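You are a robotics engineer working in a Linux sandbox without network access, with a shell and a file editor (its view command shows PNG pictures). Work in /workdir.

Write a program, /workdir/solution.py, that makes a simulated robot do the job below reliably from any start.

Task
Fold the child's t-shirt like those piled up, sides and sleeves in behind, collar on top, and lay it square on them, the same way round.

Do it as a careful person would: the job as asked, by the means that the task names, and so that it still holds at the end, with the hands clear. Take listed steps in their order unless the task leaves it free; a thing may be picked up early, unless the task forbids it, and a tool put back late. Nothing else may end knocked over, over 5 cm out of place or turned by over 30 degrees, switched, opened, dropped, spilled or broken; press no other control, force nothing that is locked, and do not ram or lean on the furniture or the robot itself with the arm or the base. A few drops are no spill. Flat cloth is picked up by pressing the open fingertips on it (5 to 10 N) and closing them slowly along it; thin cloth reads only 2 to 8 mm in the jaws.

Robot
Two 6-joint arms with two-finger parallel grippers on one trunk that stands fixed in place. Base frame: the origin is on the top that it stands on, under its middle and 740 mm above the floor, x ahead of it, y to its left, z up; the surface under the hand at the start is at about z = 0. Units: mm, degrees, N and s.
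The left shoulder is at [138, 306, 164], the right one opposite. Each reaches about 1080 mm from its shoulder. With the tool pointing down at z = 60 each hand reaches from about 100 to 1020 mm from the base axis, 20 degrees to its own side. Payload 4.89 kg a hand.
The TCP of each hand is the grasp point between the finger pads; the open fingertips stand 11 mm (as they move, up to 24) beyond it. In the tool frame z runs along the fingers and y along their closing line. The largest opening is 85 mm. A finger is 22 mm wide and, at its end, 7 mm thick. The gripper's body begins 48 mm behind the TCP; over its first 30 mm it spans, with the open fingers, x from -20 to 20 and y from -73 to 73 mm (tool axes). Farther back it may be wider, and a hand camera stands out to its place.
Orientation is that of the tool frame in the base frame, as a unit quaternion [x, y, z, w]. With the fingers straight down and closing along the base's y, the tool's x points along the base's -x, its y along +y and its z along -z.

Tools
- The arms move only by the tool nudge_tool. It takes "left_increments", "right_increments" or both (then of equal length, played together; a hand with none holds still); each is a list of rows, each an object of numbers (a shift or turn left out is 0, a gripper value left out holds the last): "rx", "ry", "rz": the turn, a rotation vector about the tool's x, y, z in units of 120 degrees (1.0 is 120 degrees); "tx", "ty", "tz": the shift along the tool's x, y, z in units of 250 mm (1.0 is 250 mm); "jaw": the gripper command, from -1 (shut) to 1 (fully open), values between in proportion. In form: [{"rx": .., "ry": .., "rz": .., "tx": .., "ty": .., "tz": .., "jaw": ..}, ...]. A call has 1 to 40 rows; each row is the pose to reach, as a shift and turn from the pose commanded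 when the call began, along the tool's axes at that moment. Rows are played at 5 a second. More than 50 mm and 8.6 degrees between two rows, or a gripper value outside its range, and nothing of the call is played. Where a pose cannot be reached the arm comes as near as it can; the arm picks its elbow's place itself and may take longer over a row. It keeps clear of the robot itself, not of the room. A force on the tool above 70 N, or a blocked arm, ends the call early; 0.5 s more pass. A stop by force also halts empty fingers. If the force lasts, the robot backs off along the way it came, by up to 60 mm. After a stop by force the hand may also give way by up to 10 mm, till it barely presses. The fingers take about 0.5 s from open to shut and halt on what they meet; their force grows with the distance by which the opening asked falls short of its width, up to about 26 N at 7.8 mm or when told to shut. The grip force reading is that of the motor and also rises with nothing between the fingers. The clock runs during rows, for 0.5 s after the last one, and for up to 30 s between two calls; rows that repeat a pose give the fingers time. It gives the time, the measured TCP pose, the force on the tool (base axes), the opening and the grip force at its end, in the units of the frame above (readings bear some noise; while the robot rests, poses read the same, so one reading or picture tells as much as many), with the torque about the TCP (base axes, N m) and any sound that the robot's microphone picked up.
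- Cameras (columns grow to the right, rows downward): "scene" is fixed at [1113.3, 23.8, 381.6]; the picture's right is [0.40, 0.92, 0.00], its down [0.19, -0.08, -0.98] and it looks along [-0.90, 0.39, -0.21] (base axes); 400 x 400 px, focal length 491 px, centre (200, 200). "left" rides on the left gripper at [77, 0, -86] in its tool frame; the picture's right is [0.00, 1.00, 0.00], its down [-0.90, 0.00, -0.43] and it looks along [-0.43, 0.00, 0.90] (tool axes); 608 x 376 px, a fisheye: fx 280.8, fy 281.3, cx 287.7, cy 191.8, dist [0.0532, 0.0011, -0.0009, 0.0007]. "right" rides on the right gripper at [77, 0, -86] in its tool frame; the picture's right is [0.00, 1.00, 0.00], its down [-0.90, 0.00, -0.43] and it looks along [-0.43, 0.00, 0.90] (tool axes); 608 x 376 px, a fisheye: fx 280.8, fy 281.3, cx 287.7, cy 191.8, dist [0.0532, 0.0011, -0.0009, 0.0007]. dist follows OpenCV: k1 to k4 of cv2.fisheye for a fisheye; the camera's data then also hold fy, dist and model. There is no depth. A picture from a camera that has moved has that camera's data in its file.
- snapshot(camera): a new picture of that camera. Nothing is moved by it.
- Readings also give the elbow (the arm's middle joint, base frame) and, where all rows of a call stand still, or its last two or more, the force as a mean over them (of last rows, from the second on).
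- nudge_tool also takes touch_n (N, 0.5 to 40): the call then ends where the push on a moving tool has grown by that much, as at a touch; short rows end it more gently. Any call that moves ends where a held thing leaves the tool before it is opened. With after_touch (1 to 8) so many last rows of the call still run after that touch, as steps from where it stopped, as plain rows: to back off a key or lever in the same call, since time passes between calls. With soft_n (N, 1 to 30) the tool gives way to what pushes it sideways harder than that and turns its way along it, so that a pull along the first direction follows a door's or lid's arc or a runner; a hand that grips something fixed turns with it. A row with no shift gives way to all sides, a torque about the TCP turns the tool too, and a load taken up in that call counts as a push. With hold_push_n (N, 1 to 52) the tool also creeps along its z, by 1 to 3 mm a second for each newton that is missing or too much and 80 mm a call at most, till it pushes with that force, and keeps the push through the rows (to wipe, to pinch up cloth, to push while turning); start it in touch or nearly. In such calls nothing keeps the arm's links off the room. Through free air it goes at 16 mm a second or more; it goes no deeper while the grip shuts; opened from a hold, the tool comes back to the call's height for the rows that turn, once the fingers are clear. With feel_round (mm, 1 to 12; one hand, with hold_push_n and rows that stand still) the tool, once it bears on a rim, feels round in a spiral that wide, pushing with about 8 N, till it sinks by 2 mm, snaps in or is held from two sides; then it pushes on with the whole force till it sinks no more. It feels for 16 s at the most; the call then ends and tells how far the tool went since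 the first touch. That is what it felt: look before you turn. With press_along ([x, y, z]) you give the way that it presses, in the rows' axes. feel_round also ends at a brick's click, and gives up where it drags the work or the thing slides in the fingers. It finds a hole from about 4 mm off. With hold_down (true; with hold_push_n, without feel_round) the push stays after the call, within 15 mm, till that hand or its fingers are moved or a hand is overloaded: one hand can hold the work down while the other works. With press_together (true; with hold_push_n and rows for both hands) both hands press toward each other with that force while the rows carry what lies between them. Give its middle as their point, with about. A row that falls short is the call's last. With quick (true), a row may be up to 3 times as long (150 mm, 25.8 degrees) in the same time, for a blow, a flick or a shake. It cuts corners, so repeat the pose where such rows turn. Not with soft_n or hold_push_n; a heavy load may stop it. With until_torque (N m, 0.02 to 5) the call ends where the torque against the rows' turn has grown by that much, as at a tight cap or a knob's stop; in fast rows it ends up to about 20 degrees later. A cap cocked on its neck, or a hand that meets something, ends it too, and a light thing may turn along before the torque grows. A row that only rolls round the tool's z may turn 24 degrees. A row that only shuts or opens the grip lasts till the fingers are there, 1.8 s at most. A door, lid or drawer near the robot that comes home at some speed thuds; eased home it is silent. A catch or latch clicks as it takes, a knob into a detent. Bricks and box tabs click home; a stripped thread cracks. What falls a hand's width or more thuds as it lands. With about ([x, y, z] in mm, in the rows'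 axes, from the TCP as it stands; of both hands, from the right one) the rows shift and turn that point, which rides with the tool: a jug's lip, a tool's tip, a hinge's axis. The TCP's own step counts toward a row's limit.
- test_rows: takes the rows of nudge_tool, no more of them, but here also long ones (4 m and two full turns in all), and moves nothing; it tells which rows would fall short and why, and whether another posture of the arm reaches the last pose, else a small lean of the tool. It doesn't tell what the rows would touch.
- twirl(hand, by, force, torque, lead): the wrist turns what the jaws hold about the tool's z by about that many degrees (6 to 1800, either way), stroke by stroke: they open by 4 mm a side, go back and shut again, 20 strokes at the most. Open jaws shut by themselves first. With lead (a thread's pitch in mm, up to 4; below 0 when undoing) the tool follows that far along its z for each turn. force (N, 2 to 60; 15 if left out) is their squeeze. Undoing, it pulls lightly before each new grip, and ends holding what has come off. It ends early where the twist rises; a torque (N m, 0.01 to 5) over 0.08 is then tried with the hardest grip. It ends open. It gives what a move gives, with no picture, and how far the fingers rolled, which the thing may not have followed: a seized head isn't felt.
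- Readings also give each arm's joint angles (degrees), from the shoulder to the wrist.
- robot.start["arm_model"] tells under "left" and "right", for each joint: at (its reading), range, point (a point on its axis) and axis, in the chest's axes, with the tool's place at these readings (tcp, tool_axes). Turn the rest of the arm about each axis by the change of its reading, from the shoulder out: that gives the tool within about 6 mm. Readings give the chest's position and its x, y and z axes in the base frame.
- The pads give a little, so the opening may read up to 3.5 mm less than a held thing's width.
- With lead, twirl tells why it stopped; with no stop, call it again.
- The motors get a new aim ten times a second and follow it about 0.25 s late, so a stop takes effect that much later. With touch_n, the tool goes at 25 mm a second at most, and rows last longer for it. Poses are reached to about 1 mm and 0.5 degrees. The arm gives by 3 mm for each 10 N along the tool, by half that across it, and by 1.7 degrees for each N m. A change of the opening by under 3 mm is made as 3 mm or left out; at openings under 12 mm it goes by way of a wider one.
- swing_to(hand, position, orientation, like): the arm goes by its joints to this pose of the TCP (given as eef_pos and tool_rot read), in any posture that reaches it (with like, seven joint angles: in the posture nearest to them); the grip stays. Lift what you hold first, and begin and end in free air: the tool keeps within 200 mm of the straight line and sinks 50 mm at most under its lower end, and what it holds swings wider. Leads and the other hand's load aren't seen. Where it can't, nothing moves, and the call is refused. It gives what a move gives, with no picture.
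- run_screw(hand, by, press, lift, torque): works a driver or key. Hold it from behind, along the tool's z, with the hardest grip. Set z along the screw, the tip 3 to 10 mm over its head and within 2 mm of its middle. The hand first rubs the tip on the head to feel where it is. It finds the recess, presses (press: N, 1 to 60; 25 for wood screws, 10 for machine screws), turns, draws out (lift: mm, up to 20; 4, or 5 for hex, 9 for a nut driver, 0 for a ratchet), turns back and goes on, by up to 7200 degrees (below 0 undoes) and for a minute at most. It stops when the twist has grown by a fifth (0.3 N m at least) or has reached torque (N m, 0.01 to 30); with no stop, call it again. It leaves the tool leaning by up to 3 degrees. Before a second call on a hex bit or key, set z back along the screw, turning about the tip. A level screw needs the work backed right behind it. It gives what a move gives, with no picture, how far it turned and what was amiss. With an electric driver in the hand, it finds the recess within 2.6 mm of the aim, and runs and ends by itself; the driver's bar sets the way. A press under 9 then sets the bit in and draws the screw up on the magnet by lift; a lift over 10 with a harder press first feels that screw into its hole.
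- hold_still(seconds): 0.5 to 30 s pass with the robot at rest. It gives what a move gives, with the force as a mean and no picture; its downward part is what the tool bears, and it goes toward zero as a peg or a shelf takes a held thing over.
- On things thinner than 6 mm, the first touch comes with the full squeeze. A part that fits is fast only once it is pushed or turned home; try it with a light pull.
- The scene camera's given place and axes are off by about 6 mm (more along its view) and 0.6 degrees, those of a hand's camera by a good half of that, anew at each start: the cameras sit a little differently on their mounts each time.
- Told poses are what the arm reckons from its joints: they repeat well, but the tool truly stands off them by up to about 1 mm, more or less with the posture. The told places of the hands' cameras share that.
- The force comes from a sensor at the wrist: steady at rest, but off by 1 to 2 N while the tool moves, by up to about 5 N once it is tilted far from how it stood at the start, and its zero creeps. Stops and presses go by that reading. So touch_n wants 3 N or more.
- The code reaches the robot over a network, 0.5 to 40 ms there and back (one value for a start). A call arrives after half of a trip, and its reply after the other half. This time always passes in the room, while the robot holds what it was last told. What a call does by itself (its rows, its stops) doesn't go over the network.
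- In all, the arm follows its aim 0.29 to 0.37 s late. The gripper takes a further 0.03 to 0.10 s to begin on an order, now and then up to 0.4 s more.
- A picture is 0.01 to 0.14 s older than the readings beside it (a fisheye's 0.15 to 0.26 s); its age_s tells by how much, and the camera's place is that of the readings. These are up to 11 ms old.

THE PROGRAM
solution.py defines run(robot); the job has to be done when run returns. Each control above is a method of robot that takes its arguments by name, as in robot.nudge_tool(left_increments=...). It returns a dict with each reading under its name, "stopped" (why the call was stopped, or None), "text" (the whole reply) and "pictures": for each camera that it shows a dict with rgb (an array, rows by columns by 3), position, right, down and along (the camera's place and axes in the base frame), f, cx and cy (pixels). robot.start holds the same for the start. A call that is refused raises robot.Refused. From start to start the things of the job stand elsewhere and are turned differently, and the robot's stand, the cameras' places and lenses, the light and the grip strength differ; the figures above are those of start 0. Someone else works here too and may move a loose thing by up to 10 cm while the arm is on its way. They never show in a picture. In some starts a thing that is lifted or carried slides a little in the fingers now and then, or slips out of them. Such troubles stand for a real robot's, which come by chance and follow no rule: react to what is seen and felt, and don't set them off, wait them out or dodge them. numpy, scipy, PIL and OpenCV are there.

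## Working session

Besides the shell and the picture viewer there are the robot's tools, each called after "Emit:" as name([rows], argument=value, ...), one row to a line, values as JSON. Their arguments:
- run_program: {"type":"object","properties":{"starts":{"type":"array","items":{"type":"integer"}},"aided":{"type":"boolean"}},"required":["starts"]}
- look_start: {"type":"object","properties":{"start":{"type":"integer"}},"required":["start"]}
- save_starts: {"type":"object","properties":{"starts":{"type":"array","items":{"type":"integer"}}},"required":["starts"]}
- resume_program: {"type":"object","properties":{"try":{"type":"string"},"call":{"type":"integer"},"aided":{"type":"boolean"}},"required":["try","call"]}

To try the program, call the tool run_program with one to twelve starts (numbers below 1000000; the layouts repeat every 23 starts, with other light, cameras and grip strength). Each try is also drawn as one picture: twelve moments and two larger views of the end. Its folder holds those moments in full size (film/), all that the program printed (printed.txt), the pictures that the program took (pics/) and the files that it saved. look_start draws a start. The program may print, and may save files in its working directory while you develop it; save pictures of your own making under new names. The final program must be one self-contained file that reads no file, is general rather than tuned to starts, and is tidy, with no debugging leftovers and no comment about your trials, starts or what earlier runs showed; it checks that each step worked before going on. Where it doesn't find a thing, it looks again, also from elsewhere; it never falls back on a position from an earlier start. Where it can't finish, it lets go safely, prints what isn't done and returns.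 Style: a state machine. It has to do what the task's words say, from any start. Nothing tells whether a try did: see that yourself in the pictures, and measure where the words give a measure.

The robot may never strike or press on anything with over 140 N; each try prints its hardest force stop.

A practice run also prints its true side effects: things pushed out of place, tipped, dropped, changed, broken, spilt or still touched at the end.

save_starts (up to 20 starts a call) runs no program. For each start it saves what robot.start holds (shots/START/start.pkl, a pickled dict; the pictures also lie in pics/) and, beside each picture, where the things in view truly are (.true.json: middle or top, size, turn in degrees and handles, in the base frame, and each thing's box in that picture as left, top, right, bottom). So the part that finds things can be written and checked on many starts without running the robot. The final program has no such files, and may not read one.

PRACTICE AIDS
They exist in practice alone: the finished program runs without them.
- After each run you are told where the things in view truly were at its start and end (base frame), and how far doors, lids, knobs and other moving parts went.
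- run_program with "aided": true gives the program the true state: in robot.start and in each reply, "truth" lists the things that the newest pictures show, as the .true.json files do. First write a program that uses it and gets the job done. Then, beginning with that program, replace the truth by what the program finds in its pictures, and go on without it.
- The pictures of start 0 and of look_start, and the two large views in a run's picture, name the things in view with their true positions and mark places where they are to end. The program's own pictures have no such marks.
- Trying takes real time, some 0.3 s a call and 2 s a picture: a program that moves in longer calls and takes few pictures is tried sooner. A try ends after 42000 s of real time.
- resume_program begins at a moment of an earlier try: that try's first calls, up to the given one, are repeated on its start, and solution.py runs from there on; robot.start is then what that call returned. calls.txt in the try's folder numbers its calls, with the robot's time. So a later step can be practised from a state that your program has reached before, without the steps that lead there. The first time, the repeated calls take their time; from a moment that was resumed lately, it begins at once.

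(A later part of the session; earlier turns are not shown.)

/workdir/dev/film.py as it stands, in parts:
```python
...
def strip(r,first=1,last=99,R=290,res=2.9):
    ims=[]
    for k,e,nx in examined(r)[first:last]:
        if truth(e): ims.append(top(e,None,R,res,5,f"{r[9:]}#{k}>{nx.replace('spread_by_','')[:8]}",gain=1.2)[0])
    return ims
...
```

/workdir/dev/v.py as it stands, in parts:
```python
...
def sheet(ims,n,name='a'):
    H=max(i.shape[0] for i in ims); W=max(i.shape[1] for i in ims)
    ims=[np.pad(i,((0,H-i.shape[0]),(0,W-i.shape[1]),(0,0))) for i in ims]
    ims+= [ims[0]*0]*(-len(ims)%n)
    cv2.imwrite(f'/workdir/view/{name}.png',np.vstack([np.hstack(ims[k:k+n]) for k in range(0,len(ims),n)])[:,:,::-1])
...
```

```bash
cd /workdir; cat src/80_job*
```

```text
# ---------------------------------------------------------------- the job

MOST_MOVES, MOST_STEPS = 50, 240


class Job:
    """The state machine: each state does one step and returns the next state."""

    def __init__(self, robot):
        self.hands = Hands(robot)
        self.table, self.pile, self.where = [], None, WORK_CENTRE
        self.sight = self.kite = self.tips = self.hem = self.cuffs = self.sheet = self.box = None
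        self.face_up, self.tucked, self.halved, self.stacked = False, [], False, False
        self.ends, self.history, self.pats = [], [], 0
        self.failures = collections.Counter()
        self.state, self.missing = self.survey, "the shirt is not folded and on the pile"

    def run(self):
        for _ in range(MOST_STEPS):
            try:
                self.state = self.state()
            except Setback as setback:
                print("%s: %s" % (self.state.__name__, setback))
                self.failures[self.state.__name__] += 3 if isinstance(setback, NoRoom) else 1
                self.state = self.recover
            if self.state is None:
                break
        self.hands.put_down()
        with contextlib.suppress(Setback):
            self.hands.travel({hand: parked(hand) for hand in HANDS})
        print("not done: " + self.missing if self.missing else "done: the shirt lies folded on the pile")

    # ------------------------------------------------------------ looking

    def look(self, place, height, attempt=0):
        """A picture from above a place, or from as near as a hand gets; each further attempt is from elsewhere."""
        views = []
        for nearer, yaw, back in itertools.product((0, 120, 240, 400), (0, -40, 40, -90, 90), (15, 90)):
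            spot = place + nearer * unit(WORK_CENTRE - place) - back * towards(yaw)
            for hand in sorted(HANDS, key=lambda h: length(place - SHOULDER[h][:2])):
                goals = {OTHER[hand]: parked(OTHER[hand]), hand: pose(spot, height, yaw, 10 * towards(yaw))}
                if len(views) <= attempt and margins(goals, OPEN).min() > ROOMY:
                    views.append((hand, goals))
        if not views:
            raise Setback("no hand can look at the place")
        hand, goals = views[-1]
        self.hands.travel(goals, {hand: OPEN})
        return self.hands.picture(hand)

    def follow_pile(self, picture, least_shift):
        """Take the pile's place from a picture if that shows it well; returns whether it does."""
        for frame, match in find_piles(Sight(picture, self.pile.origin, 260, PILE_TOP - 5)):
            shift = length(frame.origin - self.pile.origin)
            if match > 0.7 and shift < 140:
                if shift >= least_shift:
                    self.pile = frame
                return True
        return False

    def shirt_in(self, picture, centre, half, z):
        """What a picture shows of the shirt alone, or None."""
        sight = Sight(picture, centre, half, z)
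        box = self.pile.place(mirrored([PILE_SIZE / [2, -2] + [6, -4], PILE_SIZE / 2 + [6, 2]]))
        corners = sight.behind(np.vstack([at_height(box, 0.0), at_height(box, PILE_TOP)]))
        pile = sight.plan.fill(cv2.convexHull(corners.astype(np.float32))[:, 0])
        return sight if sight.keep_largest(~pile & (table_margin(self.table, sight.plan.points) > -60)) else None

    def see_shirt(self):
        """Look until the whole shirt is in view from nearly straight above."""
        attempt = 0
        for _ in range(7):
            picture = self.look(self.where, 480, attempt)
            self.follow_pile(picture, 15)
            sight = self.shirt_in(picture, self.where, 420, 14.0 if self.halved else 5.0)
            if sight:
                rim = sight.plan.outline(sight.cloth)
                centre = (rim.min(0) + rim.max(0)) / 2
                shift, self.where = length(centre - self.where), centre
                if shift < 110 and np.mean(~sight.shows(rim)) <= 0.01 + 0.03 * attempt:
                    return sight
            if not sight or shift < 50:
                attempt += 1
        return None

    def survey(self):
        """Find the table's edges, the pile and the shirt."""
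        hands, pictures = self.hands, []
        if hands.reading is hands.robot.start:
            widths = {h: hands.width(h) for h in HANDS}
            pictures += [Picture(hands.reading["pictures"][h], h, hands.aim, widths) for h in HANDS]
        for place, yaw in (((330, 230), 0), ((400, 280), 45), ((450, 200), -30)):
            hands.travel({h: pose(np.multiply(place, [1, SIDE[h]]), 520, yaw * SIDE[h], 8 * towards(yaw * SIDE[h]))
                          for h in HANDS}, dict.fromkeys(HANDS, OPEN))
            pictures += [hands.picture(h) for h in HANDS]
            piles = [pile for p in pictures for pile in find_piles(Sight(p, (450, 0), 800, PILE_TOP - 5))
                     if self.pile is None or length(pile[0].origin - self.pile.origin) < 140]
            if piles:
                self.pile = max(piles, key=lambda pile: pile[1])[0]
            if self.pile:
                self.table = self.table or find_table(
                    pictures, np.array([SHOULDER[h][:2] for h in HANDS] + [self.pile.origin]))
                sights = [s for s in (self.shirt_in(p, (450, 0), 800, 30.0) for p in pictures[-2:]) if s]
                if sights:
                    self.where = max(sights, key=lambda s: s.cloth.sum()).points().mean(0)
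                    return self.examine
        if self.history and not self.failures["lift_off"]:
            return self.lift_off
        self.missing = "the shirt was not found" if self.pile else "the pile was not found"
        return None

    def examine(self):
        """Look at the shirt and choose the most advanced step that it is ready for."""
        if self.stacked:
            return self.check
        if len(self.history) >= MOST_MOVES or self.failures["draw_out"] > 15:
            return None
        self.sight = self.see_shirt()
        if self.sight is None:
            return self.survey
        self.kite = next(iter(self.sight.kites()), None)
        for step in itertools.chain(self.folding_steps(), self.spreading_steps()):
            if self.failures[step.__name__] < 3 and self.history[-2:] != [step.__name__] * 2:
                return step
        return self.draw_out

    def folding_steps(self):
        if self.kite and self.halved:
            self.box = Box(self.sight, self.kite)
            if self.box.is_folded():
                yield from (self.stack, self.turn_packet)
        elif self.kite:
            self.sheet = Sheet(self.sight, self.kite, self.tucked)
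            if self.sheet.is_smooth() and self.sheet.loose:
                yield self.tuck_again
            elif self.sheet.is_smooth():
                yield self.tuck_side if len(self.tucked) < 2 else self.fold_in_half

    def spreading_steps(self):
        sight, kite, self.tucked, self.halved = self.sight, self.kite, [], False
        self.tips = find_tips(sight)
        self.hem = find_hem(sight, self.tips, kite)
        collar_fallen_over = self.hem and self.hem.own(sight.points())[:, 1].max() < 345
        if kite and (not self.hem or sight.kites(550)):
            self.face_up = not self.hem or abs(wrap(kite.collar - self.hem.collar)) < 90
        elif not collar_fallen_over:
            self.face_up = False
        frame = self.hem or (kite and Frame(kite.place(-SHIRT_KITE), kite.collar))
        self.cuffs = frame and find_cuffs(sight, frame)
        if self.hem and self.face_up:
            yield self.spread_by_hem
        if self.cuffs:
            yield self.spread_by_cuffs
        if self.hem:
            yield self.spread_by_hem
        if len(self.ends) == 1:
            yield self.spread_by_ends
        if len(self.ends) == 2:
            yield self.spread_by_corner

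    # ------------------------------------------------------------ taking hold and laying down

    def ground(self):
        return Ground(self.table, self.pile)

    def can_pinch(self, grip):
        """Whether both fingertips would stand on the table, clear of the pile."""
        fingers = grip.place + np.outer([0, PINCH_WIDTH], grip.outward)
        return pile_margin(self.pile, fingers).min() > 14 and table_margin(self.table, fingers).min() > -5

    def grip_at(self, tip, bite=TIP_BITE):
        """A pinch that takes a tip, turned aside or farther in where the pile or the table's edge is near; or None."""
        grips = (Grip(tip.place - (bite + deeper) * tip.outward, turned(tip.outward, turn))
                 for deeper in (0, 12, 24, 36) for turn in (0, -35, 35))
        return next(filter(self.can_pinch, grips), None)

    def choose(self, moves, sequel=None, tries=8):
        moves = [move for move in moves if all(self.can_pinch(carry.grip) for carry in move.carries.values())]
        return best_move(moves, self.hands.can_follow, sequel, tries)

    def has_moved(self, hand, place):
        """Whether the shirt's outline round a place differs from what was seen before."""
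        near = Sight(self.hands.picture(hand), place, 180, self.sight.z)
        rim = self.sight.plan.outline(self.sight.cloth)
        rim = rim[(length(rim - place) < 80) & near.shows(rim) & (pile_margin(self.pile, rim) > 40)]
        return len(rim) > 10 and np.percentile(abs(near.depth_at(rim)), 70) > 20

    def take(self, move, height=-1.0, least=THINNEST):
        """Pinch the cloth for a move, if it still lies as it was seen; a repeated attempt presses harder."""
        self.hands.hover(move.carries)
        hand, carry = next(iter(move.carries.items()))
        if self.has_moved(hand, carry.grip.place):
            self.ends = []
            raise Setback("the shirt is no longer where it was seen")
        self.hands.pinch(move.carries, height - 0.7 * min(self.failures[self.state.__name__], 3))
        self.hands.check_grips(move.carries, least)
        self.ends = []
        self.history.append(self.state.__name__)

    def lay(self, move, first, shift, middle):
        """Go through the last key poses of a move and let go; the cloth's middle is so far from the hands."""
        self.where = move.frame.place((0, middle))
        self.hands.way_back = {hand: carry.keys[-2] for hand, carry in move.carries.items()}
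        self.hands.follow(move.carries, first, shift=shift)
        self.hands.let_go(move.carries)
        self.failures.clear()

    # ------------------------------------------------------------ spreading the shirt out

    def lay_in_line(self, move):
        self.face_up, self.tucked, self.halved, self.stacked = False, [], False, False
        self.hands.follow(move.carries, 1, -1)
        self.lay(move, -1, 40, 190)
        self.ends = [carry.keys[-1, :2] for carry in move.carries.values()]
        return self.examine

    def draw_out(self):
        """Take a corner in one hand and lay the shirt down in a line from it."""
        middle = self.sight.plan.place(np.unravel_index(self.sight.depth.argmax(), self.sight.depth.shape))
        grips = [grip for grip in [*map(self.grip_at, self.tips), Grip(middle, (0, 1))] if grip and self.can_pinch(grip)]
        if not grips:
            raise NoRoom("the shirt lies where it cannot be pinched")
        move = self.choose(drawing_out(self.ground(), grips[self.failures["draw_out"] // 2 % len(grips)]))
        self.take(move)
        return self.lay_in_line(move)

    def spread(self, tips, drape, flips, sequel=None, bite=TIP_BITE):
        """Take two tips, draw the cloth taut between them in the air and lay it down as a sheet."""
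        ground, grips, body = self.ground(), [self.grip_at(tip, bite) for tip in tips], self.sight.points().mean(0)
        if None in grips:
            raise NoRoom("a corner lies where it cannot be pinched")
        options = []
        for cramped in (False, True)[:1 + (drape.span > CRAMPED_SPAN)]:
            if not options or options[0].merit < -15:
                with contextlib.suppress(NoRoom):
                    options.append(self.choose(spreading(ground, grips, body, drape, flips, cramped), sequel))
        if not options:
            raise NoRoom("the arms have no room for the move")
        move = max(options, key=lambda option: option.merit)
        self.take(move)
        self.hands.follow(move.carries, 1, -2)
        self.hands.draw_taut(move.carries)
        self.lay(move, -2, 35, 0.45 * drape.hang)
        self.ends = [carry.keys[-1, :2] for carry in move.carries.values()]
        self.face_up ^= move.flip
        return self.examine

    def spread_by_ends(self):
        """Take the end that the shirt was drawn out by, and the end farthest from it."""
        held = farthest_tip(self.sight, self.ends[0], 80, unit(self.ends[0] - self.sight.points().mean(0)))
        if held is None or not self.tips:
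            return self.draw_out
        far = max(self.tips, key=lambda tip: length(tip.place - held.place) - 5 * tip.flaw)
        span = max(length(far.place - held.place) - 20, 400)
        shape = [(-span / 2 - 10, -20), (span / 2 + 10, -20), (150, 220), (90, 265), (-120, 190)]
        return self.spread([held, far], Drape(span, 260, shape, [(10 - span / 2, 10), (105, 220)]), {False: 0, True: 0})

    def spread_by_corner(self):
        """Take a corner that has come to lie open, and the farther of the ends that were held last."""
        first, second = self.ends
        free = [tip for tip in self.tips if abs(left_of(unit(second - first)) @ (tip.place - first)) > 110]
        if not free:
            return self.draw_out
        if length(free[0].place - first) < length(free[0].place - second):
            first, second = second, first
        held = farthest_tip(self.sight, first, 80, unit(first - second))
        if held is None:
            return self.draw_out
        self.cuffs = [held, free[0]]
        return self.spread_by_cuffs()

    def spread_by_cuffs(self):
        """Take both sleeves and let the body fall open below them; turn it over unless its front is up."""
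        span = length(self.cuffs[0].place - self.cuffs[1].place)
        shape = mirrored([(50, -60), (span / 2 + 10, -15), (span / 2 - 30, 50), (140, 70), (145, 265)])
        drape = Drape(span, 300, shape, mirrored([(120, 225)]))
        return self.spread(self.cuffs, drape, {not self.face_up: 0, self.face_up: -40})

    def spread_by_hem(self):
        """Take both corners of the hem and lay the shirt out flat, where the arms have room to fold it."""
        bite = TIP_BITE if self.face_up else TURNOVER_BITE
        tips, margin = [], 0.7 * bite
        for side in (-1, 1):
            way = self.hem.place(unit([side, -1])) - self.hem.origin
            tips.append(farthest_tip(self.sight, self.hem.place(side * HEM_CORNER), 70, way))
            tips[-1].outward = way

        def sequel(frame):
            shirt = Frame(frame.place((0, -margin)), frame.collar)
            waist = Frame(shirt.place((0, WAIST_LINE)), shirt.collar)
            strip = Packet(waist, 2 * FOLD_LINE, PILE_SIZE[1], RIDGE, STRIP_INSET)
            halving = either_way(*strip.carries(waist, 0.0), waist)
            return 0.7 * sum(trouble(moves) for moves in (tucking(shirt, -1), tucking(shirt, 1), halving))

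        span = length(tips[0].place - tips[1].place) + 28 - 1.4 * bite
        drape = Drape(span, SHIRT[:, 1].max() - margin, SHIRT - [0, margin], mirrored([(60, 310)]))
        return self.spread(tips, drape, {not self.face_up: 0}, sequel, bite)

    # ------------------------------------------------------------ folding

    def tuck(self, side):
        """Fold a side and its sleeve in behind, so that the print and the collar come into the middle."""
        sheet = self.sheet
        middle = side * np.clip(sheet.kite[0] * (1.5 if self.tucked else 1.0), -12, 12)
        hem_line = FOLD_LINE if side in self.tucked else np.clip(sheet.hem[side] - 61, 72, 88)
        move = self.choose(tucking(sheet.frame, side, (hem_line, FOLD_LINE + middle)))
        self.take(move, least=2.2)
        self.hands.follow(move.carries, 1, 2, shift=30)
        self.lay(move, 2, 25, 190)
        return self.examine

    def tuck_side(self):
        side = -self.tucked[0] if self.tucked else 1
        state = self.tuck(side)
        self.tucked.append(side)
        return state

    def tuck_again(self):
        return self.tuck(self.sheet.loose[0])

    def lift_packet(self, move, height):
        self.take(move, height, 4.0)
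        self.hands.follow(move.carries, 1, -1, shift=35)

    def make_ready(self, packet, height):
        """Lay a packet on the table where the arms have room to take it to the pile."""
        def sequel(fold):
            return trouble(stacking(Packet(fold, packet.width, packet.size), self.pile))

        move = self.choose(readying(self.ground(), packet, self.pile), sequel, 5)
        self.lift_packet(move, height)
        self.halved = True
        self.lay(move, -1, 25, packet.size / 2)
        return self.examine

    def fold_in_half(self):
        """Lift the strip by its waist and lay it down with the hem half below."""
        strip = Box(self.sight, self.kite)
        line = strip.length - (SHIRT[:, 1].max() - WAIST_LINE)
        fold = Frame(strip.frame.place((0, line)), strip.frame.collar)
        return self.make_ready(Packet(fold, strip.width, strip.length - line, RIDGE, STRIP_INSET), 1.0)

    def packet(self):
        return Packet(self.box.frame, self.box.base, self.box.length)

    def turn_packet(self):
        return self.make_ready(self.packet(), 2.0)

    def stack(self):
        """Measure the pile from above and lay the folded shirt on it."""
        if not any(self.follow_pile(self.look(self.pile.origin, 330, attempt), 0) for attempt in range(3)):
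            raise Setback("the pile is not in view")
        packet = self.packet()
        move = self.choose(stacking(packet, self.pile))
        self.lift_packet(move, 2.0)
        self.stacked, self.pats = True, 0
        self.lay(move, -1, 25, packet.size / 2)
        return self.check

    def check(self):
        """Make sure that the shirt lies square on the pile, with nothing sticking out."""
        for attempt in range(3):
            self.sight = Sight(self.look(self.pile.origin, 330, attempt), self.pile.origin, 260, PILE_TOP + 16)
            for kite in self.sight.kites() if self.sight.keep_largest() else []:
                self.box = Box(self.sight, kite)
                square = self.box.is_square_on(self.pile)
                self.missing = None if square else self.missing
                if 14 + 8 * self.pats * square < self.box.flare < 70 and self.pats < 3:
                    return self.pat_square
                if square:
                    return None
        self.missing = "the shirt does not lie neatly folded on the pile"
        return self.lift_off if len(self.history) < MOST_MOVES - 10 else None

    def pat_square(self):
        """Push the shoulders in, which spread while the packet hung; they spring back by about half."""
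        self.missing, self.pats = "the shirt is not squared up on the pile", self.pats + 1
        level = self.pile.own(self.box.frame.place((0, self.box.length - 60)))[1]
        width = max(self.box.base - 14 - 7 * self.pats, 132)
        move = best_move(patting(self.pile, level, width), self.hands.can_follow)
        self.hands.hover(move.carries)
        self.hands.pat(move.carries)
        return self.check

    # ------------------------------------------------------------ after a setback

    def lift_off(self):
        """Take the shirt off the pile to begin again."""
        self.stacked = self.stacked and self.failures["lift_off"] < 2
        ground, grips = self.ground(), [Grip(self.pile.origin, towards(self.pile.collar + turn)) for turn in (0, 90)]
        move = best_move([move for grip in grips for move in drawing_out(ground, grip)], self.hands.can_follow)
        self.take(move, PILE_TOP)
        return self.lay_in_line(move)

    def recover(self):
        """Put down whatever the hands still hold, without dropping it."""
        hands = self.hands
        if self.failures["recover"]:
            hands.put_down()
        holding = [h for h in HANDS if hands.holds(h) and hands.aim[h][2] > 90][:1]
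        hands.release([h for h in HANDS if h not in holding and (hands.shut[h] or hands.aim[h][2] < 90)])
        if not holding:
            return self.examine
        hand, now = holding[0], hands.aim[holding[0]]
        hands.travel({OTHER[hand]: parked(OTHER[hand])})
        move = best_move(drawing_out(self.ground(), Grip(now[:2], towards(now[3] + 90)), holding))
        move.carries[hand].keys[1, 2] = max(now[2], 400)
        return self.lay_in_line(move)


def run(robot):
    Job(robot).run()
```

```bash
cd /workdir; cat dev/hooks.py dev/b5.py dev/film.py dev/t29.py dev/log.py dev/fin.py dev/mock.py
```

```text
# ================================================================ development hooks
import os, pickle, time, traceback
T0 = time.time()
LOG = []; STATE = ['']
def dlog(*a):
    with open("dev.txt", "a") as f: print(*a, file=f)
def start_no(): return int(os.getcwd().split("start")[-1].split("_")[0])
def tee(truth):
    for t in truth or []:
        if t["name"] == "small t-shirt": return t
class Spy:
    def __init__(s, robot):
        s.r = robot; s.start = robot.start; s.Refused = robot.Refused; s.n = 0; s.last = robot.start; s.truth = robot.start.get("truth")
    def __getattr__(s, name):
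        def f(**kw):
            r = getattr(s.r, name)(**kw); s.n += 1
            if name == "snapshot":
                s.truth = r.get("truth"); t = tee(s.truth)
                LOG.append(dict(call=s.n, hand=kw["camera"], data=dict(r["pictures"][kw["camera"]]), truth=s.truth, reading={k: v for k, v in s.last.items() if k not in ("pictures", "arm_model", "text")}))
                dlog(s.n, "snap#%d" % (len(LOG) - 1), kw["camera"], t and (t["own_corners"], t["neck"], t["lies_open"], t["top_z"]))
                LOG[-1]["state"] = STATE[0]; f_ = open("log.pkl", "ab"); pickle.dump(LOG[-1], f_); f_.close(); LOG[-1] = None
            elif name == "test_rows":
                if "fall short" in r["text"]: dlog(s.n, "TEST", r["text"][:300].replace("\n", " "))
            else:
                s.last = r
                rows = max([len(v) for k, v in kw.items() if k.endswith("increments")] + [0])
                dlog(s.n, "t=%.1f real=%.0f rows=%d" % (r["clock"], time.time() - T0, rows), *["|%s %s w%.1f g%.0f F%s" % (h[0], [round(v) for v in r[h + "_eef_pos"]], r[h + "_width"], r[h + "_grip_force"], r[h + "_contact_force"]) for h in HANDS], (r["stopped"] or "")[:160])
                if "short" in r["text"]: dlog("TEXT", r["text"][:400].replace("\n", " "))
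            return r
        return f

STATES = "survey examine draw_out spread_by_ends spread_by_corner spread_by_cuffs spread_by_hem tuck_side tuck_again fold_in_half turn_packet stack check pat_square lift_off recover".split()
def dev_run(robot, limit=220, peek=(), setup=None):
    import functools
    robot = Spy(robot); J = Job(robot); trail = []
    for name in STATES:
        if not hasattr(J, name): continue
        def wrapped(f, name):
            @functools.wraps(f)
            def w():
                if robot.last["clock"] > limit and name not in ("examine", "check", "stack", "pat_square"): trail.append("TIMEOUT"); return None
                STATE[0] = name; dlog("== " + name); t0 = time.process_time()
                if name != "examine": trail.append(name.replace("spread_by_", "").replace("_side", ""))
                try: r = f()
                except Setback as e: dlog("SETBACK", e); raise
                if name == "survey": dlog("pile", J.pile and (J.pile.origin.round(), round(J.pile.collar)), [(round(heading(n)), o) for n, o in J.table], J.where)
                dlog("cpu %.1f" % (time.process_time() - t0))
                return r
            return w
        setattr(J, name, wrapped(getattr(J, name), name))
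    J.state = J.survey
    take0, lay0 = J.take, J.lay
    def take(move, *a, **k):
        dlog("move", round(move.merit), "flip" if move.flip else "", move.frame.origin.round(), round(move.frame.collar), {h: (c.grip.place.round().tolist(), c.keys[0, 3:].round().tolist(), c.keys[-1].round().tolist(), c.stroke) for h, c in move.carries.items()})
        take0(move, *a, **k)
    def lay(move, *a, **k):
        if STATE[0] in peek: robot.snapshot(camera="scene")
        lay0(move, *a, **k)
    J.take, J.lay = take, lay
    for cls in (Sheet, Box):
        def init(s, *a, f=cls.__init__):
            f(s, *a); dlog(type(s).__name__, {k: np.round(list(v.values()) if isinstance(v, dict) else v, 0).tolist() if k != "frame" else (v.origin.round().tolist(), round(v.collar, 1)) for k, v in vars(s).items() if k not in ("sleeves_out", "rim")}, getattr(s, "sleeves_out", ""))
        cls.__init__ = init
    if setup: setup(J)
    try: J.run()
    except Exception: dlog(traceback.format_exc()); print(traceback.format_exc()[-400:])
    robot.snapshot(camera="scene")
    print(" ".join(trail), "t=%.0f" % robot.last["clock"])

def run(robot):
    global PACKET_STROKE
    n = start_no()
    PACKET_STROKE = 25.0 if n % 2 else 40.0
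    def setup(J):
        check0, spread0, once = J.check, J.spread, []
        def check():
            r = check0()
            if r is None and not once:
                dlog("VERDICT", J.missing); print("verdict", J.missing, J.hands.reading["clock"]); once.append(1); J.hands.robot.snapshot(camera="scene")
                if n % 23 not in (11, 13): return J.lift_off
            return r
        J.check = check
        def spread(tips, drape, flips, *a):
            if n in (232, 233, 235) and drape.hang == 300 and not once: flips = {J.face_up: 0}
            return spread0(tips, drape, flips, *a)
        J.spread = spread
    dev_run(robot, 310, ("stack",), setup)
from v import *
import re
def examined(r):
    """(entry, following state) for the last picture of each examine"""
    L=ld(r); L=L[:-1] if L[-1]['hand']=='scene' else L; out=[]
    for k,e in enumerate(L):
        if e['state'] in('examine','check') and (k+1==len(L) or L[k+1]['state']!=e['state']): out.append((k,e,L[k+1]['state'] if k+1<len(L) else 'end'))
    return out
def strip(r,first=1,last=99,R=290,res=2.9):
    ims=[]
    for k,e,nx in examined(r)[first:last]:
        if truth(e): ims.append(top(e,None,R,res,5,f"{r[9:]}#{k}>{nx.replace('spread_by_','')[:8]}",gain=1.2)[0])
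    return ims
if __name__=='__main__':
    b=sys.argv[1]; n=int(sys.argv[2]); ims=[]
    for s in sys.argv[3:]:
        x=strip(f'{b}_start{s}')[:n]; ims+=x+[x[0]*0]*(n-len(x))
    sheet(ims,n)
from film import *
ims=[]; n=int(sys.argv[2])
for a in sys.argv[3:]:
    s,_,f=a.partition(':'); x=strip(f'{sys.argv[1]}_start{s}',int(f or 1),99,290,2.3)[:n]; ims+=x+[x[0]*0]*(n-len(x))
sheet(ims,n)
import glob,re,ast,sys
for r in sorted(glob.glob(f'/workdir/runs/{sys.argv[1]}_start*')):
    if len(sys.argv)>2 and r.split('start')[-1] not in sys.argv[2:]: continue
    out=[]; on=False
    for l in open(r+'/dev.txt'):
        if l.startswith('== '):
            n=l.split()[1]; k={'tuck_side':'T','tuck_again':'AGAIN','fold_in_half':'H','stack':'S','spread_by_hem':'|hem','pat_square':'P','turn_packet':'TURN','lift_off':'LIFT'}.get(n)
            if k: out.append(k); on=k!='LIFT'
            elif n not in('examine','check','recover'): on=False; out+=['.'] if out else []
        if l.startswith('SETB') and on: out.append('!'+l[8:30].strip())
        if l.startswith('move') and on and 'flip' in l: out.append('flip')
        if l.startswith('Sheet') and on:
            d=ast.literal_eval(l[6:l.rindex('}')+1])
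            if d['lack']<60: out.append('[k%d,%d l%d h%d,%d e%d,%d%s]'%(*d['kite'],d['lack'],*d.get('hem',(0,0)),*d['excess'],'' if l.strip().endswith('True') else ' nosleeve'))
        if l.startswith('Box') and on:
            d=ast.literal_eval(l[4:l.rindex('}')+1]); out.append('(%d/%d+%dx%d k%d,%d e%d l%d)'%(d['width'],d.get('base',0),d.get('flare',0),d['length'],d['kite'][0],d['length']-d['kite'][1],d['excess'],d['lack']))
    print(r.split('start')[-1],' '.join(out))
from v import *
from t16 import upright
def pile_of(L):
    for e in L[::-1]:
        if e['state']=='stack' and e['hand']!='scene':
            S=Sight(pic(e),(450,0),800,PILE_TOP-5); P=[p for p in find_piles(S) if p[1]>.7]
            eye=e['data']['position']
            if P and eye[2]>380:
                F=min(P,key=lambda p:length(p[0].origin-eye[:2]))[0]
                return find_piles(Sight(pic(e),F.origin,260,PILE_TOP-5))[0][0]
if __name__=='__main__':
  ims=[]
  for s in sys.argv[2:]:
    r=f'{sys.argv[1]}_start{s}'; L=ld(r); E=[e for e in L if e['state']=='check' and e['hand']!='scene']
    if not E: continue
    e=E[-1]; F=pile_of(L); t=truth(e); R=140; res=.8
    im=upright(e,F,57,R,res,s,0)
    def q(p): return (int((p[0]+R)/res),int((R-p[1])/res))
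    cv2.rectangle(im,q((-90,99.5)),q((90,-99.5)),(255,255,0),1)
    ims.append(im)
    S=Sight(pic(e),F.origin,260,57); S.keep_largest(); Q=F.own(S.points())
    print(s,'beyond pile box (left,bottom,right,top)',np.r_[-Q.min(0)-PILE_SIZE/2,Q.max(0)-PILE_SIZE/2].round().astype(int).tolist(),end=' ')
    if t: print('top',t['top_z'],[F.own(c[:2]).round().astype(int).tolist() for c in t['own_corners']+[t['neck']]],end='')
    print()
  sheet(ims,4)
import sys,glob,os,json,pickle,time
sys.path.insert(0,'/workdir/dev')
from v import *
class Mock:
    class Refused(Exception): pass
    def __init__(s,n):
        d=pickle.load(open(f'/workdir/shots/{n}/start.pkl','rb')); e=shot(n,'left')
        s.T={h:(np.array(d[h+'_eef_pos'],float),Rotation.from_quat(d[h+'_tool_rot'])) for h in HANDS}; s.w=dict.fromkeys(HANDS,85.); s.t=0; s.minroom=99
        p=[t for t in e['truth'] if t['name'].startswith('folded')]
        s.pile=Frame(p[0]['centre'][:2],p[0]['yaw']+90) if p else Frame((696,309),126)
        P=[pic(shot(n,h)) for h in HANDS]; s.table=find_table(P,np.array([(60,420),(60,-420),s.pile.origin]))
        if n in (11,13): s.table=[(towards(45),468),(towards(-45),476)]
        if n==2: s.table=[(towards(45),860),(towards(-45),476)]
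        c=np.array(tee(e['truth'])['centre'][:2]); k=np.array(tee(e['truth'])['own_corners'][3][:2]); F=Frame(c,heading(k-c))
        s.poly=F.place([(0,115),(70,45),(100,-20),(60,-90),(-40,-100),(-100,-30),(-70,45)]); s.kite=None
        s.cam=d['pictures']['left']; s.start=s.read(); s.start['pictures']={h:s.shot(h) for h in HANDS}
    def read(s,stop=None):
        r=dict(clock=s.t,stopped=stop,text='')
        for h in HANDS: r.update({h+'_eef_pos':s.T[h][0].tolist(),h+'_tool_rot':s.T[h][1].as_quat().tolist(),h+'_width':s.w[h] or 5.,h+'_grip_force':0,h+'_contact_force':[0,0,0]})
        return r
    def nudge_tool(s,**k):
        n=0; paths={}
        for h in HANDS:
            rows=k.get(h+'_increments')
            if not rows: continue
            assert len(rows)<=40; n=len(rows); p0,r0=s.T[h]; paths[h]=[]
            for row in rows:
                p=p0+r0.apply([250*row.get(a,0) for a in('tx','ty','tz')]); r=r0*Rotation.from_rotvec([120*row.get(a,0) for a in('rx','ry','rz')],degrees=True)
                if length(p-s.T[h][0])>50 or np.degrees((r*s.T[h][1].inv()).magnitude())>8.6: raise s.Refused('step %s %s'%(length(p-s.T[h][0]),np.degrees((r*s.T[h][1].inv()).magnitude())))
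                s.T[h]=p,r
                if 'jaw' in row: assert -1<=row['jaw']<=1; s.w[h]=(row['jaw']+1)*42.5
        s.t+=n*.2+.5; return s.read()
    def shot(s,h):
        p,r=s.T[h]; pos=p+r.apply([77,0,-86]); A=r.apply([[0,1,0],[-.9025,0,-.4307],[-.4307,0,.9025]]); c=s.cam
        v,u=np.mgrid[:376,:608]; xy=np.stack([(u-c['cx'])/c['f'],(v-c['cy'])/c['fy']],-1); td=length(xy)+1e-9; th=td.copy()
        for _ in range(5): th=td/np.polyval([*c['dist'][::-1],1],th**2)
        ray=np.concatenate([xy/td[...,None]*np.sin(th)[...,None],np.cos(th)[...,None]],-1)@A
        def hit(z): return pos[:2]+ray[...,:2]*((z-pos[2])/np.minimum(ray[...,2],-1e-3))[...,None]
        im=np.where((table_margin(s.table,hit(0))>0)[...,None],[150,135,105],[210,190,160]).astype(float); pl=Plan((400,0),900,1.5)
        def paint(P,z,col): im[pl.sample(pl.fill(P),hit(z))>.5]=col
        def kite(F,z): paint(F.place([(0,33),(-30,3),(0,-35)]),z,(215,175,60)); paint(F.place([(0,33),(30,3),(0,-35)]),z,(195,85,70))
        z=getattr(s,'z',4)
        if z<50:
            paint(s.poly,z,(50,110,150))
            if s.kite: kite(s.kite,z)
        paint(s.pile.place(PILE_OUTLINE),36,(50,110,150)); kite(Frame(s.pile.place(PILE_KITE),s.pile.collar),36)
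        if getattr(s,'top',0): paint(s.poly,55,(50,110,150)); kite(s.kite,55)
        return dict(c,rgb=im.astype(np.uint8),position=pos,right=A[0],down=A[1],along=A[2])
    def test_rows(s,**k):
        assert all(len(v)<=40 for v in k.values()); return dict(text='')
    def snapshot(s,camera): return dict(s.read(),pictures={camera:s.shot(camera)})
def trial(n,facedown=False,verbose=False):
    pass
    import functools
    R=Mock(n); J=Job(R); log=[]; cur=[None]; lay0=J.lay; play0=J.hands.play
    def play(rows,*a,**k):
        full={h:rows[h] if h in rows else np.repeat(J.hands.aim[h][None],len(next(iter(rows.values()))),0) for h in HANDS}
        m=margins(full).min()
        if m<5: log.append('ROOM%.0f'%m+':'+sys._getframe(2).f_code.co_name+'/'+sys._getframe(3).f_code.co_name)
        return play0(rows,*a,**k)
    J.hands.play=play; side=[]; up=[not facedown]
    def flipped(move):
        l,r=move.carries['left'],move.carries['right']
        return bool((left_of(l.grip.place-r.grip.place)@(J.sight.points().mean(0)-l.grip.place)>0)!=(left_of(l.keys[-1,:2]-r.keys[-1,:2])@towards(move.frame.collar)>0))
    def lay(move,*a):
        lay0(move,*a); F=move.frame; st=cur[0]; log.append('(%d,%d,%d m%d l%d)'%(*F.origin,F.collar,move.merit,max(length(c.keys[:,4:]).max() for c in move.carries.values()))); R.kite=None; print(st,log[-1],file=sys.stderr) if verbose else 0
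        R.z=4; R.top=0
        if st in('draw_out','turn_about','lift_off','recover'): R.poly=F.place([(-5,-12),(30,25),(40,90),(75,170),(80,300),(60,402),(-20,365),(-65,300),(-70,180),(-30,90),(-40,20)]); J.held=F.origin
        elif st=='spread_by_ends':
            c=min(move.carries.values(),key=lambda c:length(c.grip.place-J.held)); sg=-np.sign(F.own(c.keys[-1,:2])[0])*1.0
            R.poly=F.place(np.array([(-222,-10),(-120,20),(0,5),(215,-12),(100,110),(90,170),(150,205),(105,262),(0,235),(-115,190),(-150,110),(-215,60)])*[sg,1]); up[0]=(sg>0)!=facedown
            if up[0]: R.kite=Frame(F.place((sg*-40,125)),F.collar+sg*45)
        elif st in('spread_by_corner','spread_by_cuffs'):
            R.poly=F.place(mirrored([(1,-10),(215,-15),(200,45),(140,55),(140,245)])); up[0]^=flipped(move)
        elif st=='spread_by_hem' or st.startswith('tuck'):
            if st=='spread_by_hem': side.clear(); J.G=Frame(F.place((0,-27)),F.collar)
            else: side.append(int(np.sign(J.G.own(move.carries['left'].keys[-1,:2])[0])))
            r,l=(np.array(TUCKED_HALF if s in side else SHIRT_HALF,float) for s in(1,-1))
            R.poly=J.G.place(np.vstack([r,l[::-1]*[-1,1]]))
            if st=='spread_by_hem': up[0]^=flipped(move)
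            if up[0]: R.kite=Frame(J.G.place(SHIRT_KITE),J.G.collar)
        elif st in('fold_in_half','turn_packet','stack'):
            R.top=st=='stack'; R.z=55 if R.top else 14; G=Frame(F.place((0,-WAIST_LINE)),F.collar); R.poly=G.place(np.maximum(mirrored([(82,0),(82,WAIST_LINE),(97,352),*SHIRT_HALF[5:]] if R.top else TUCKED_HALF),[-999,WAIST_LINE])); R.kite=Frame(G.place(SHIRT_KITE),G.collar)
    J.lay=lay
    pat0=J.hands.pat
    def pat(p):
        pat0(p); log.append('(l%s)'%[int(length(c.keys[:,4:]).max()) for c in p.values()]); G=Frame(R.kite.place(-SHIRT_KITE),R.kite.collar); R.poly=G.place(np.maximum(mirrored(TUCKED_HALF),[-999,WAIST_LINE]))
    J.hands.pat=pat
    for name in 'survey examine draw_out spread_by_ends spread_by_corner spread_by_cuffs spread_by_hem tuck_side fold_in_half turn_packet stack check recover tuck_again lift_off pat_square'.split():
        def wr(f,name):
          @functools.wraps(f)
          def w():
            cur[0]=name; t0=time.time()
            if name!='examine': log.append(name.replace('spread_by_','').replace('_side',''))
            if len(log)>36: return None
            r=f(); dt=time.time()-t0
            if dt>6: log.append('%.0fs'%dt)
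            return r
          return w
        if hasattr(J,name): setattr(J,name,wr(getattr(J,name),name))
    J.state=J.survey
    J.run(); print(n,'t=%.0f'%R.t,' '.join(log),flush=True)
if __name__=='__main__':
    for a in sys.argv[1:]: trial(int(a.rstrip('d')),a.endswith('d'))
```

```bash
cd /workdir/dev; cat v.py; sed -i "s/L=ld(r); L=L\[:-1\] if L\[-1\]\['hand'\]=='scene' else L; out=\[\]/L=ld(r); out=[]/; s/if e\['state'\] in('examine','check') and/if e['hand']!='scene' and e['state'] in('examine','check') and/" film.py; export OMP_NUM_THREADS=1; rm -f ../view/a.png; python t29.py 019 7 218:1 218:8 241:1 241:8; python log.py 019
```

```text
import sys; sys.path.insert(0,'/workdir')
import glob
exec(''.join(open(f).read() for f in sorted(glob.glob('/workdir/src/*.py'))))
import pickle
def ld(r):
    f=open(f'/workdir/runs/{r}/log.pkl','rb'); L=[]
    while True:
        try: L.append(pickle.load(f))
        except EOFError: break
    return L[0] if isinstance(L[0],list) else L
def tee(truth):
    for t in truth or []:
        if t["name"] == "small t-shirt": return t
class FR:
    def __init__(s,r): s.start=r
def pic(e):
    if isinstance(e,tuple): e=dict(hand=e[1],data=e[2],reading=e[4])
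    a=Arms(FR(e['reading']))
    return Picture(e['data'],e['hand'],a.aim,{h:a.width(h) for h in HANDS})
def truth(e): return tee(e[3] if isinstance(e,tuple) else e['truth'])
def u8(im): return np.clip(im,0,255).astype(np.uint8).copy()
def px(plan,p): return tuple(int(round(v)) for v in plan.cells(np.asarray(p)[:2])[::-1])
def poly(im,plan,P,c=(255,255,0),closed=True): cv2.polylines(im,[(plan.cells(P)[:,::-1]*8).round().astype(np.int32)],closed,c,1,cv2.LINE_AA,shift=3)
def top(e,c=None,R=270,res=1.5,z=5,lab='',marks=True,gain=1):
    t=truth(e); P=pic(e)
    if c is None: c=t['centre']
    pl=Plan(c,R,res); im,ok=pl.project(P,z); im=u8(im*gain*np.where(ok,1,.6)[...,None])
    if t and marks:
        for p,n in zip(t['own_corners']+[t['neck']],['h0','h1','s2','s3','n']):
            u=px(pl,p); cv2.circle(im,u,2,(255,255,0),-1); cv2.putText(im,n,u,0,.4,(255,255,255))
    cv2.putText(im,str(lab),(3,15),0,.5,(255,255,0))
    return im,pl
def sheet(ims,n,name='a'):
    H=max(i.shape[0] for i in ims); W=max(i.shape[1] for i in ims)
    ims=[np.pad(i,((0,H-i.shape[0]),(0,W-i.shape[1]),(0,0))) for i in ims]
    ims+= [ims[0]*0]*(-len(ims)%n)
    cv2.imwrite(f'/workdir/view/{name}.png',np.vstack([np.hstack(ims[k:k+n]) for k in range(0,len(ims),n)])[:,:,::-1])
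def shot(s,h):
    import json
    d=pickle.load(open(f'/workdir/shots/{s}/start.pkl','rb')); th={}
    for c in ['left','right','scene']:
        for t in json.load(open(f'/workdir/shots/{s}/pics/000_{c}.true.json'))['things']: th[t['name']]=t
    return dict(hand=h,data=d['pictures'][h],reading=d,truth=list(th.values()))
def hand_of(e): return e[1] if isinstance(e,tuple) else e['hand']
def sight_of(e,c=None,z=4):
    t=truth(e); c=c if c is not None else t['centre'][:2]
    S=Sight(pic(e),c,340,z); ps=patches(S.cloth,50)
    S.keep(min(ps,key=lambda m:length(S.plan.points[m]-c).min())); return S
def render(S,gain=1.2,lab=''):
    im,ok=S.plan.project(S.picture,S.z); im=u8(im*gain*np.where(ok,1,.6)[...,None])
    cv2.putText(im,str(lab),(3,15),0,.45,(255,255,0)); return im
218 |hem flip . |hem !the arms have no room . . . . . .
220 |hem [k-4,-6 l-1 h142,148 e9,13] T [k-8,-1 l2 h142,103 e12,21] AGAIN [k-7,-1 l1 h142,92 e11,12] T [k-8,1 l1 h114,82 e30,7] AGAIN [k-10,1 l0 h91,84 e16,10] H (175/172+10x385 k-5,104 e5 l4) (193/179+33x209 k5,108 e15 l11) S (192/176+35x200 k1,111 e10 l8) P (188/178+21x198 k1,110 e5 l6)
232 |hem flip [k-5,-9 l29 h149,144 e16,9] |hem [k-4,-13 l22 h149,145 e9,8] . . |hem flip [k1,-9 l30 h146,144 e7,20] |hem [k4,-26 l22 h155,143 e15,29] .
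233 |hem flip [k-3,2 l3 h145,143 e10,12] T [k-6,10 l1 h143,84 e16,14] T [k-1,8 l4 h96,86 e13,20] AGAIN [k3,9 l3 h81,115 e5,33] AGAIN [k5,8 l4 h81,105 e5,25] . . . . . .
234 |hem [k-3,-3 l0 h141,152 e10,12] T [k-2,1 l1 h142,99 e11,17] T [k-3,2 l2 h96,86 e15,11] H (164/183+0x391 k-4,107 e9 l3) (173/163+18x209 k-4,109 e3 l5) S (180/166+30x204 k-7,112 e8 l6) P (178/168+24x203 k-7,111 e6 l6) P (178/168+22x202 k-7,110 e6 l6) LIFT . . . . |hem [k-5,-2 l0 h145,148 e16,10]
235 |hem flip [k4,-9 l22 h143,144 e7,24] |hem [k-5,-4 l3 h140,146 e6,5] T [k-11,-4 l5 h141,134 e15,50] AGAIN !stopped in row 14 (rig [k-4,-3 l5 h142,108 e7,25] AGAIN [k-9,0 l4 h142,115 e13,32] AGAIN [k-6,0 l4 h141,98 e12,17] T [k-6,2 l3 h104,84 e21,5] AGAIN [k-5,2 l5 h98,80 e16,5] H (173/176+7x384 k-6,103 e5 l9) (182/169+25x212 k-1,105 e7 l7) S (190/175+34x205 k4,103 e8 l8) P (188/175+21x206 k4,104 e3 l8)
236 |hem [k-2,-7 l1 h144,146 e3,7] T [k4,-5 l3 h140,85 e2,12] T [k8,-5 l1 h85,100 e13,19] H (178/185+3x382 k11,109 e5 l7) (188/174+25x202 k11,110 e5 l7) S (189/176+29x189 k11,107 e11 l7) P (186/176+20x190 k11,109 e5 l5) LIFT . . .
237 |hem [k-10,0 l0 h153,142 e15,11] T [k2,2 l4 h140,103 e9,21] AGAIN [k0,2 l3 h142,92 e12,15] T [k-8,3 l0 h102,83 e19,11] AGAIN [k-10,2 l0 h97,84 e15,13] H (176/179+3x391 k-8,108 e3 l4) (186/177+24x212 k-8,109 e6 l6) S (195/177+34x208 k-8,110 e9 l10) P (189/178+22x210 k-8,112 e5 l7) P (189/177+18x209 k-8,111 e4 l7) LIFT . . .
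239 |hem [k-10,-2 l0 h147,149 e12,9] T [k-11,1 l1 h142,109 e18,27] AGAIN [k-9,2 l0 h143,103 e21,21] AGAIN [k-6,1 l1 h143,100 e21,18] T [k-2,6 l-1 h97,86 e17,12] H (171/184+0x392 k-3,104 e6 l3) (187/172+24x206 k3,104 e5 l9) S (186/170+33x203 k3,105 e8 l9) P (181/170+20x202 k3,105 e6 l7) LIFT .
241 |hem flip [k4,-9 l29 h141,144 e9,16] |hem [k5,-29 l25 h148,141 e10,20] . . . .
243 |hem [k-1,-7 l3 h142,146 e3,18] T [k-3,2 l4 h138,112 e7,29] AGAIN [k3,2 l7 h138,93 e6,11] T [k0,5 l4 h81,88 e9,6] H (159/170+1x383 k0,98 e8 l4) !the arms have no room [k0,5 l5 h82,88 e7,6] .
247 |hem [k-2,-6 l2 h145,147 e5,8] T [k-2,0 l2 h140,101 e7,18] T [k-4,4 l1 h96,86 e14,9] H (167/181+2x388 k-5,103 e8 l4) (188/170+30x219 k3,110 e8 l9) S (183/166+32x208 k6,110 e8 l9) P (180/166+24x206 k7,109 e4 l7) P (178/167+20x206 k7,109 e4 l7) LIFT . . .Traceback (most recent call last):
  File "/workdir/dev/t29.py", line 4, in <module>
    s,_,f=a.partition(':'); x=strip(f'{sys.argv[1]}_start{s}',int(f or 1),99,290,2.3)[:n]; ims+=x+[x[0]*0]*(n-len(x))
                                                                                                   ~^^^
IndexError: list index out of range
```

```bash
cd /workdir/dev; export OMP_NUM_THREADS=1; cat > t29.py <<'E'
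from film import *
ims=[]; n=int(sys.argv[2])
for a in sys.argv[3:]:
    s,_,f=a.partition(':'); x=strip(f'{sys.argv[1]}_start{s}',int(f or 1),99,290,2.3)[:n]
    if x: ims+=x+[x[0]*0]*(n-len(x))
sheet(ims,n)
E
rm -f ../view/a.png; python t29.py 019 7 218:1 218:8 241:1 241:8; grep -E "^(==|move|SETB)" ../runs/019_start218/dev.txt | grep -v examine | cut -c1-220
```

```text
== survey
== draw_out
move -19  [100. 100.] -60 {'right': ([147.0, 139.0], [127.0, 0.0, -1.0], [100.0, 100.0, 10.0, 30.0, 5.0, 0.0], 40.0)}
== spread_by_ends
move -59  [ 80. -20.] -30 {'left': ([102.0, 89.0], [33.0, 5.0, 4.0], [181.0, 155.0, 8.0, -20.0, 2.0, -2.0], 40.0), 'right': ([236.0, -237.0], [-1.0, 9.0, -0.0], [-21.0, -195.0, 8.0, -53.0, -4.0, 18.0], 40.0)}
== spread_by_cuffs
move -140 flip [ 140. -300.] 60 {'left': ([160.0, 132.0], [-3.0, 0.0, -0.0], [14.0, -228.0, 8.0, 47.0, 22.0, 21.0], 10), 'right': ([224.0, -234.0], [25.0, 7.0, 3.0], [266.0, -372.0, 8.0, 76.0, 11.0, -21.0], 10)}
== spread_by_cuffs
move -112 flip [ 120. -280.] 45 {'left': ([292.0, -357.0], [-200.0, 16.0, -6.0], [-11.0, -149.0, 8.0, -39.0, 2.0, -17.0], 40.0), 'right': ([19.0, -209.0], [-87.0, -1.0, 12.0], [251.0, -411.0, 8.0, 76.0, 25.0, -10.0], 40.
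SETBACK the left hand fell short
== recover
== spread_by_hem
move -104 flip [100. -60.] -45 {'left': ([223.0, 5.0], [-3.0, 0.0, 0.0], [196.0, 36.0, 8.0, -90.0, 0.0, 0.0], 40.0), 'right': ([387.0, -173.0], [87.0, 0.0, 0.0], [4.0, -156.0, 8.0, 0.0, -0.0, 8.0], 40.0)}
== spread_by_cuffs
SETBACK the arms have no room for the move
== recover
== spread_by_hem
SETBACK the arms have no room for the move
== recover
== spread_by_corner
== spread_by_cuffs
SETBACK the arms have no room for the move
SETBACK the arms have no room for the move
== recover
== draw_out
move -16  [100. 100.] -60 {'right': ([190.0, 10.0], [0.0, 0.0, 0.0], [100.0, 100.0, 10.0, 30.0, 5.0, 0.0], 40.0)}
== spread_by_ends
move -69  [ 80. -60.] -15 {'left': ([97.0, 92.0], [32.0, 6.0, 4.0], [134.0, 143.0, 8.0, -2.0, 1.0, -5.0], 40.0), 'right': ([219.0, -259.0], [-13.0, 24.0, -6.0], [26.0, -263.0, 8.0, -45.0, -10.0, 35.0], 40.0)}
== spread_by_corner
== spread_by_cuffs
SETBACK the arms have no room for the move
SETBACK the arms have no room for the move
== recover
```

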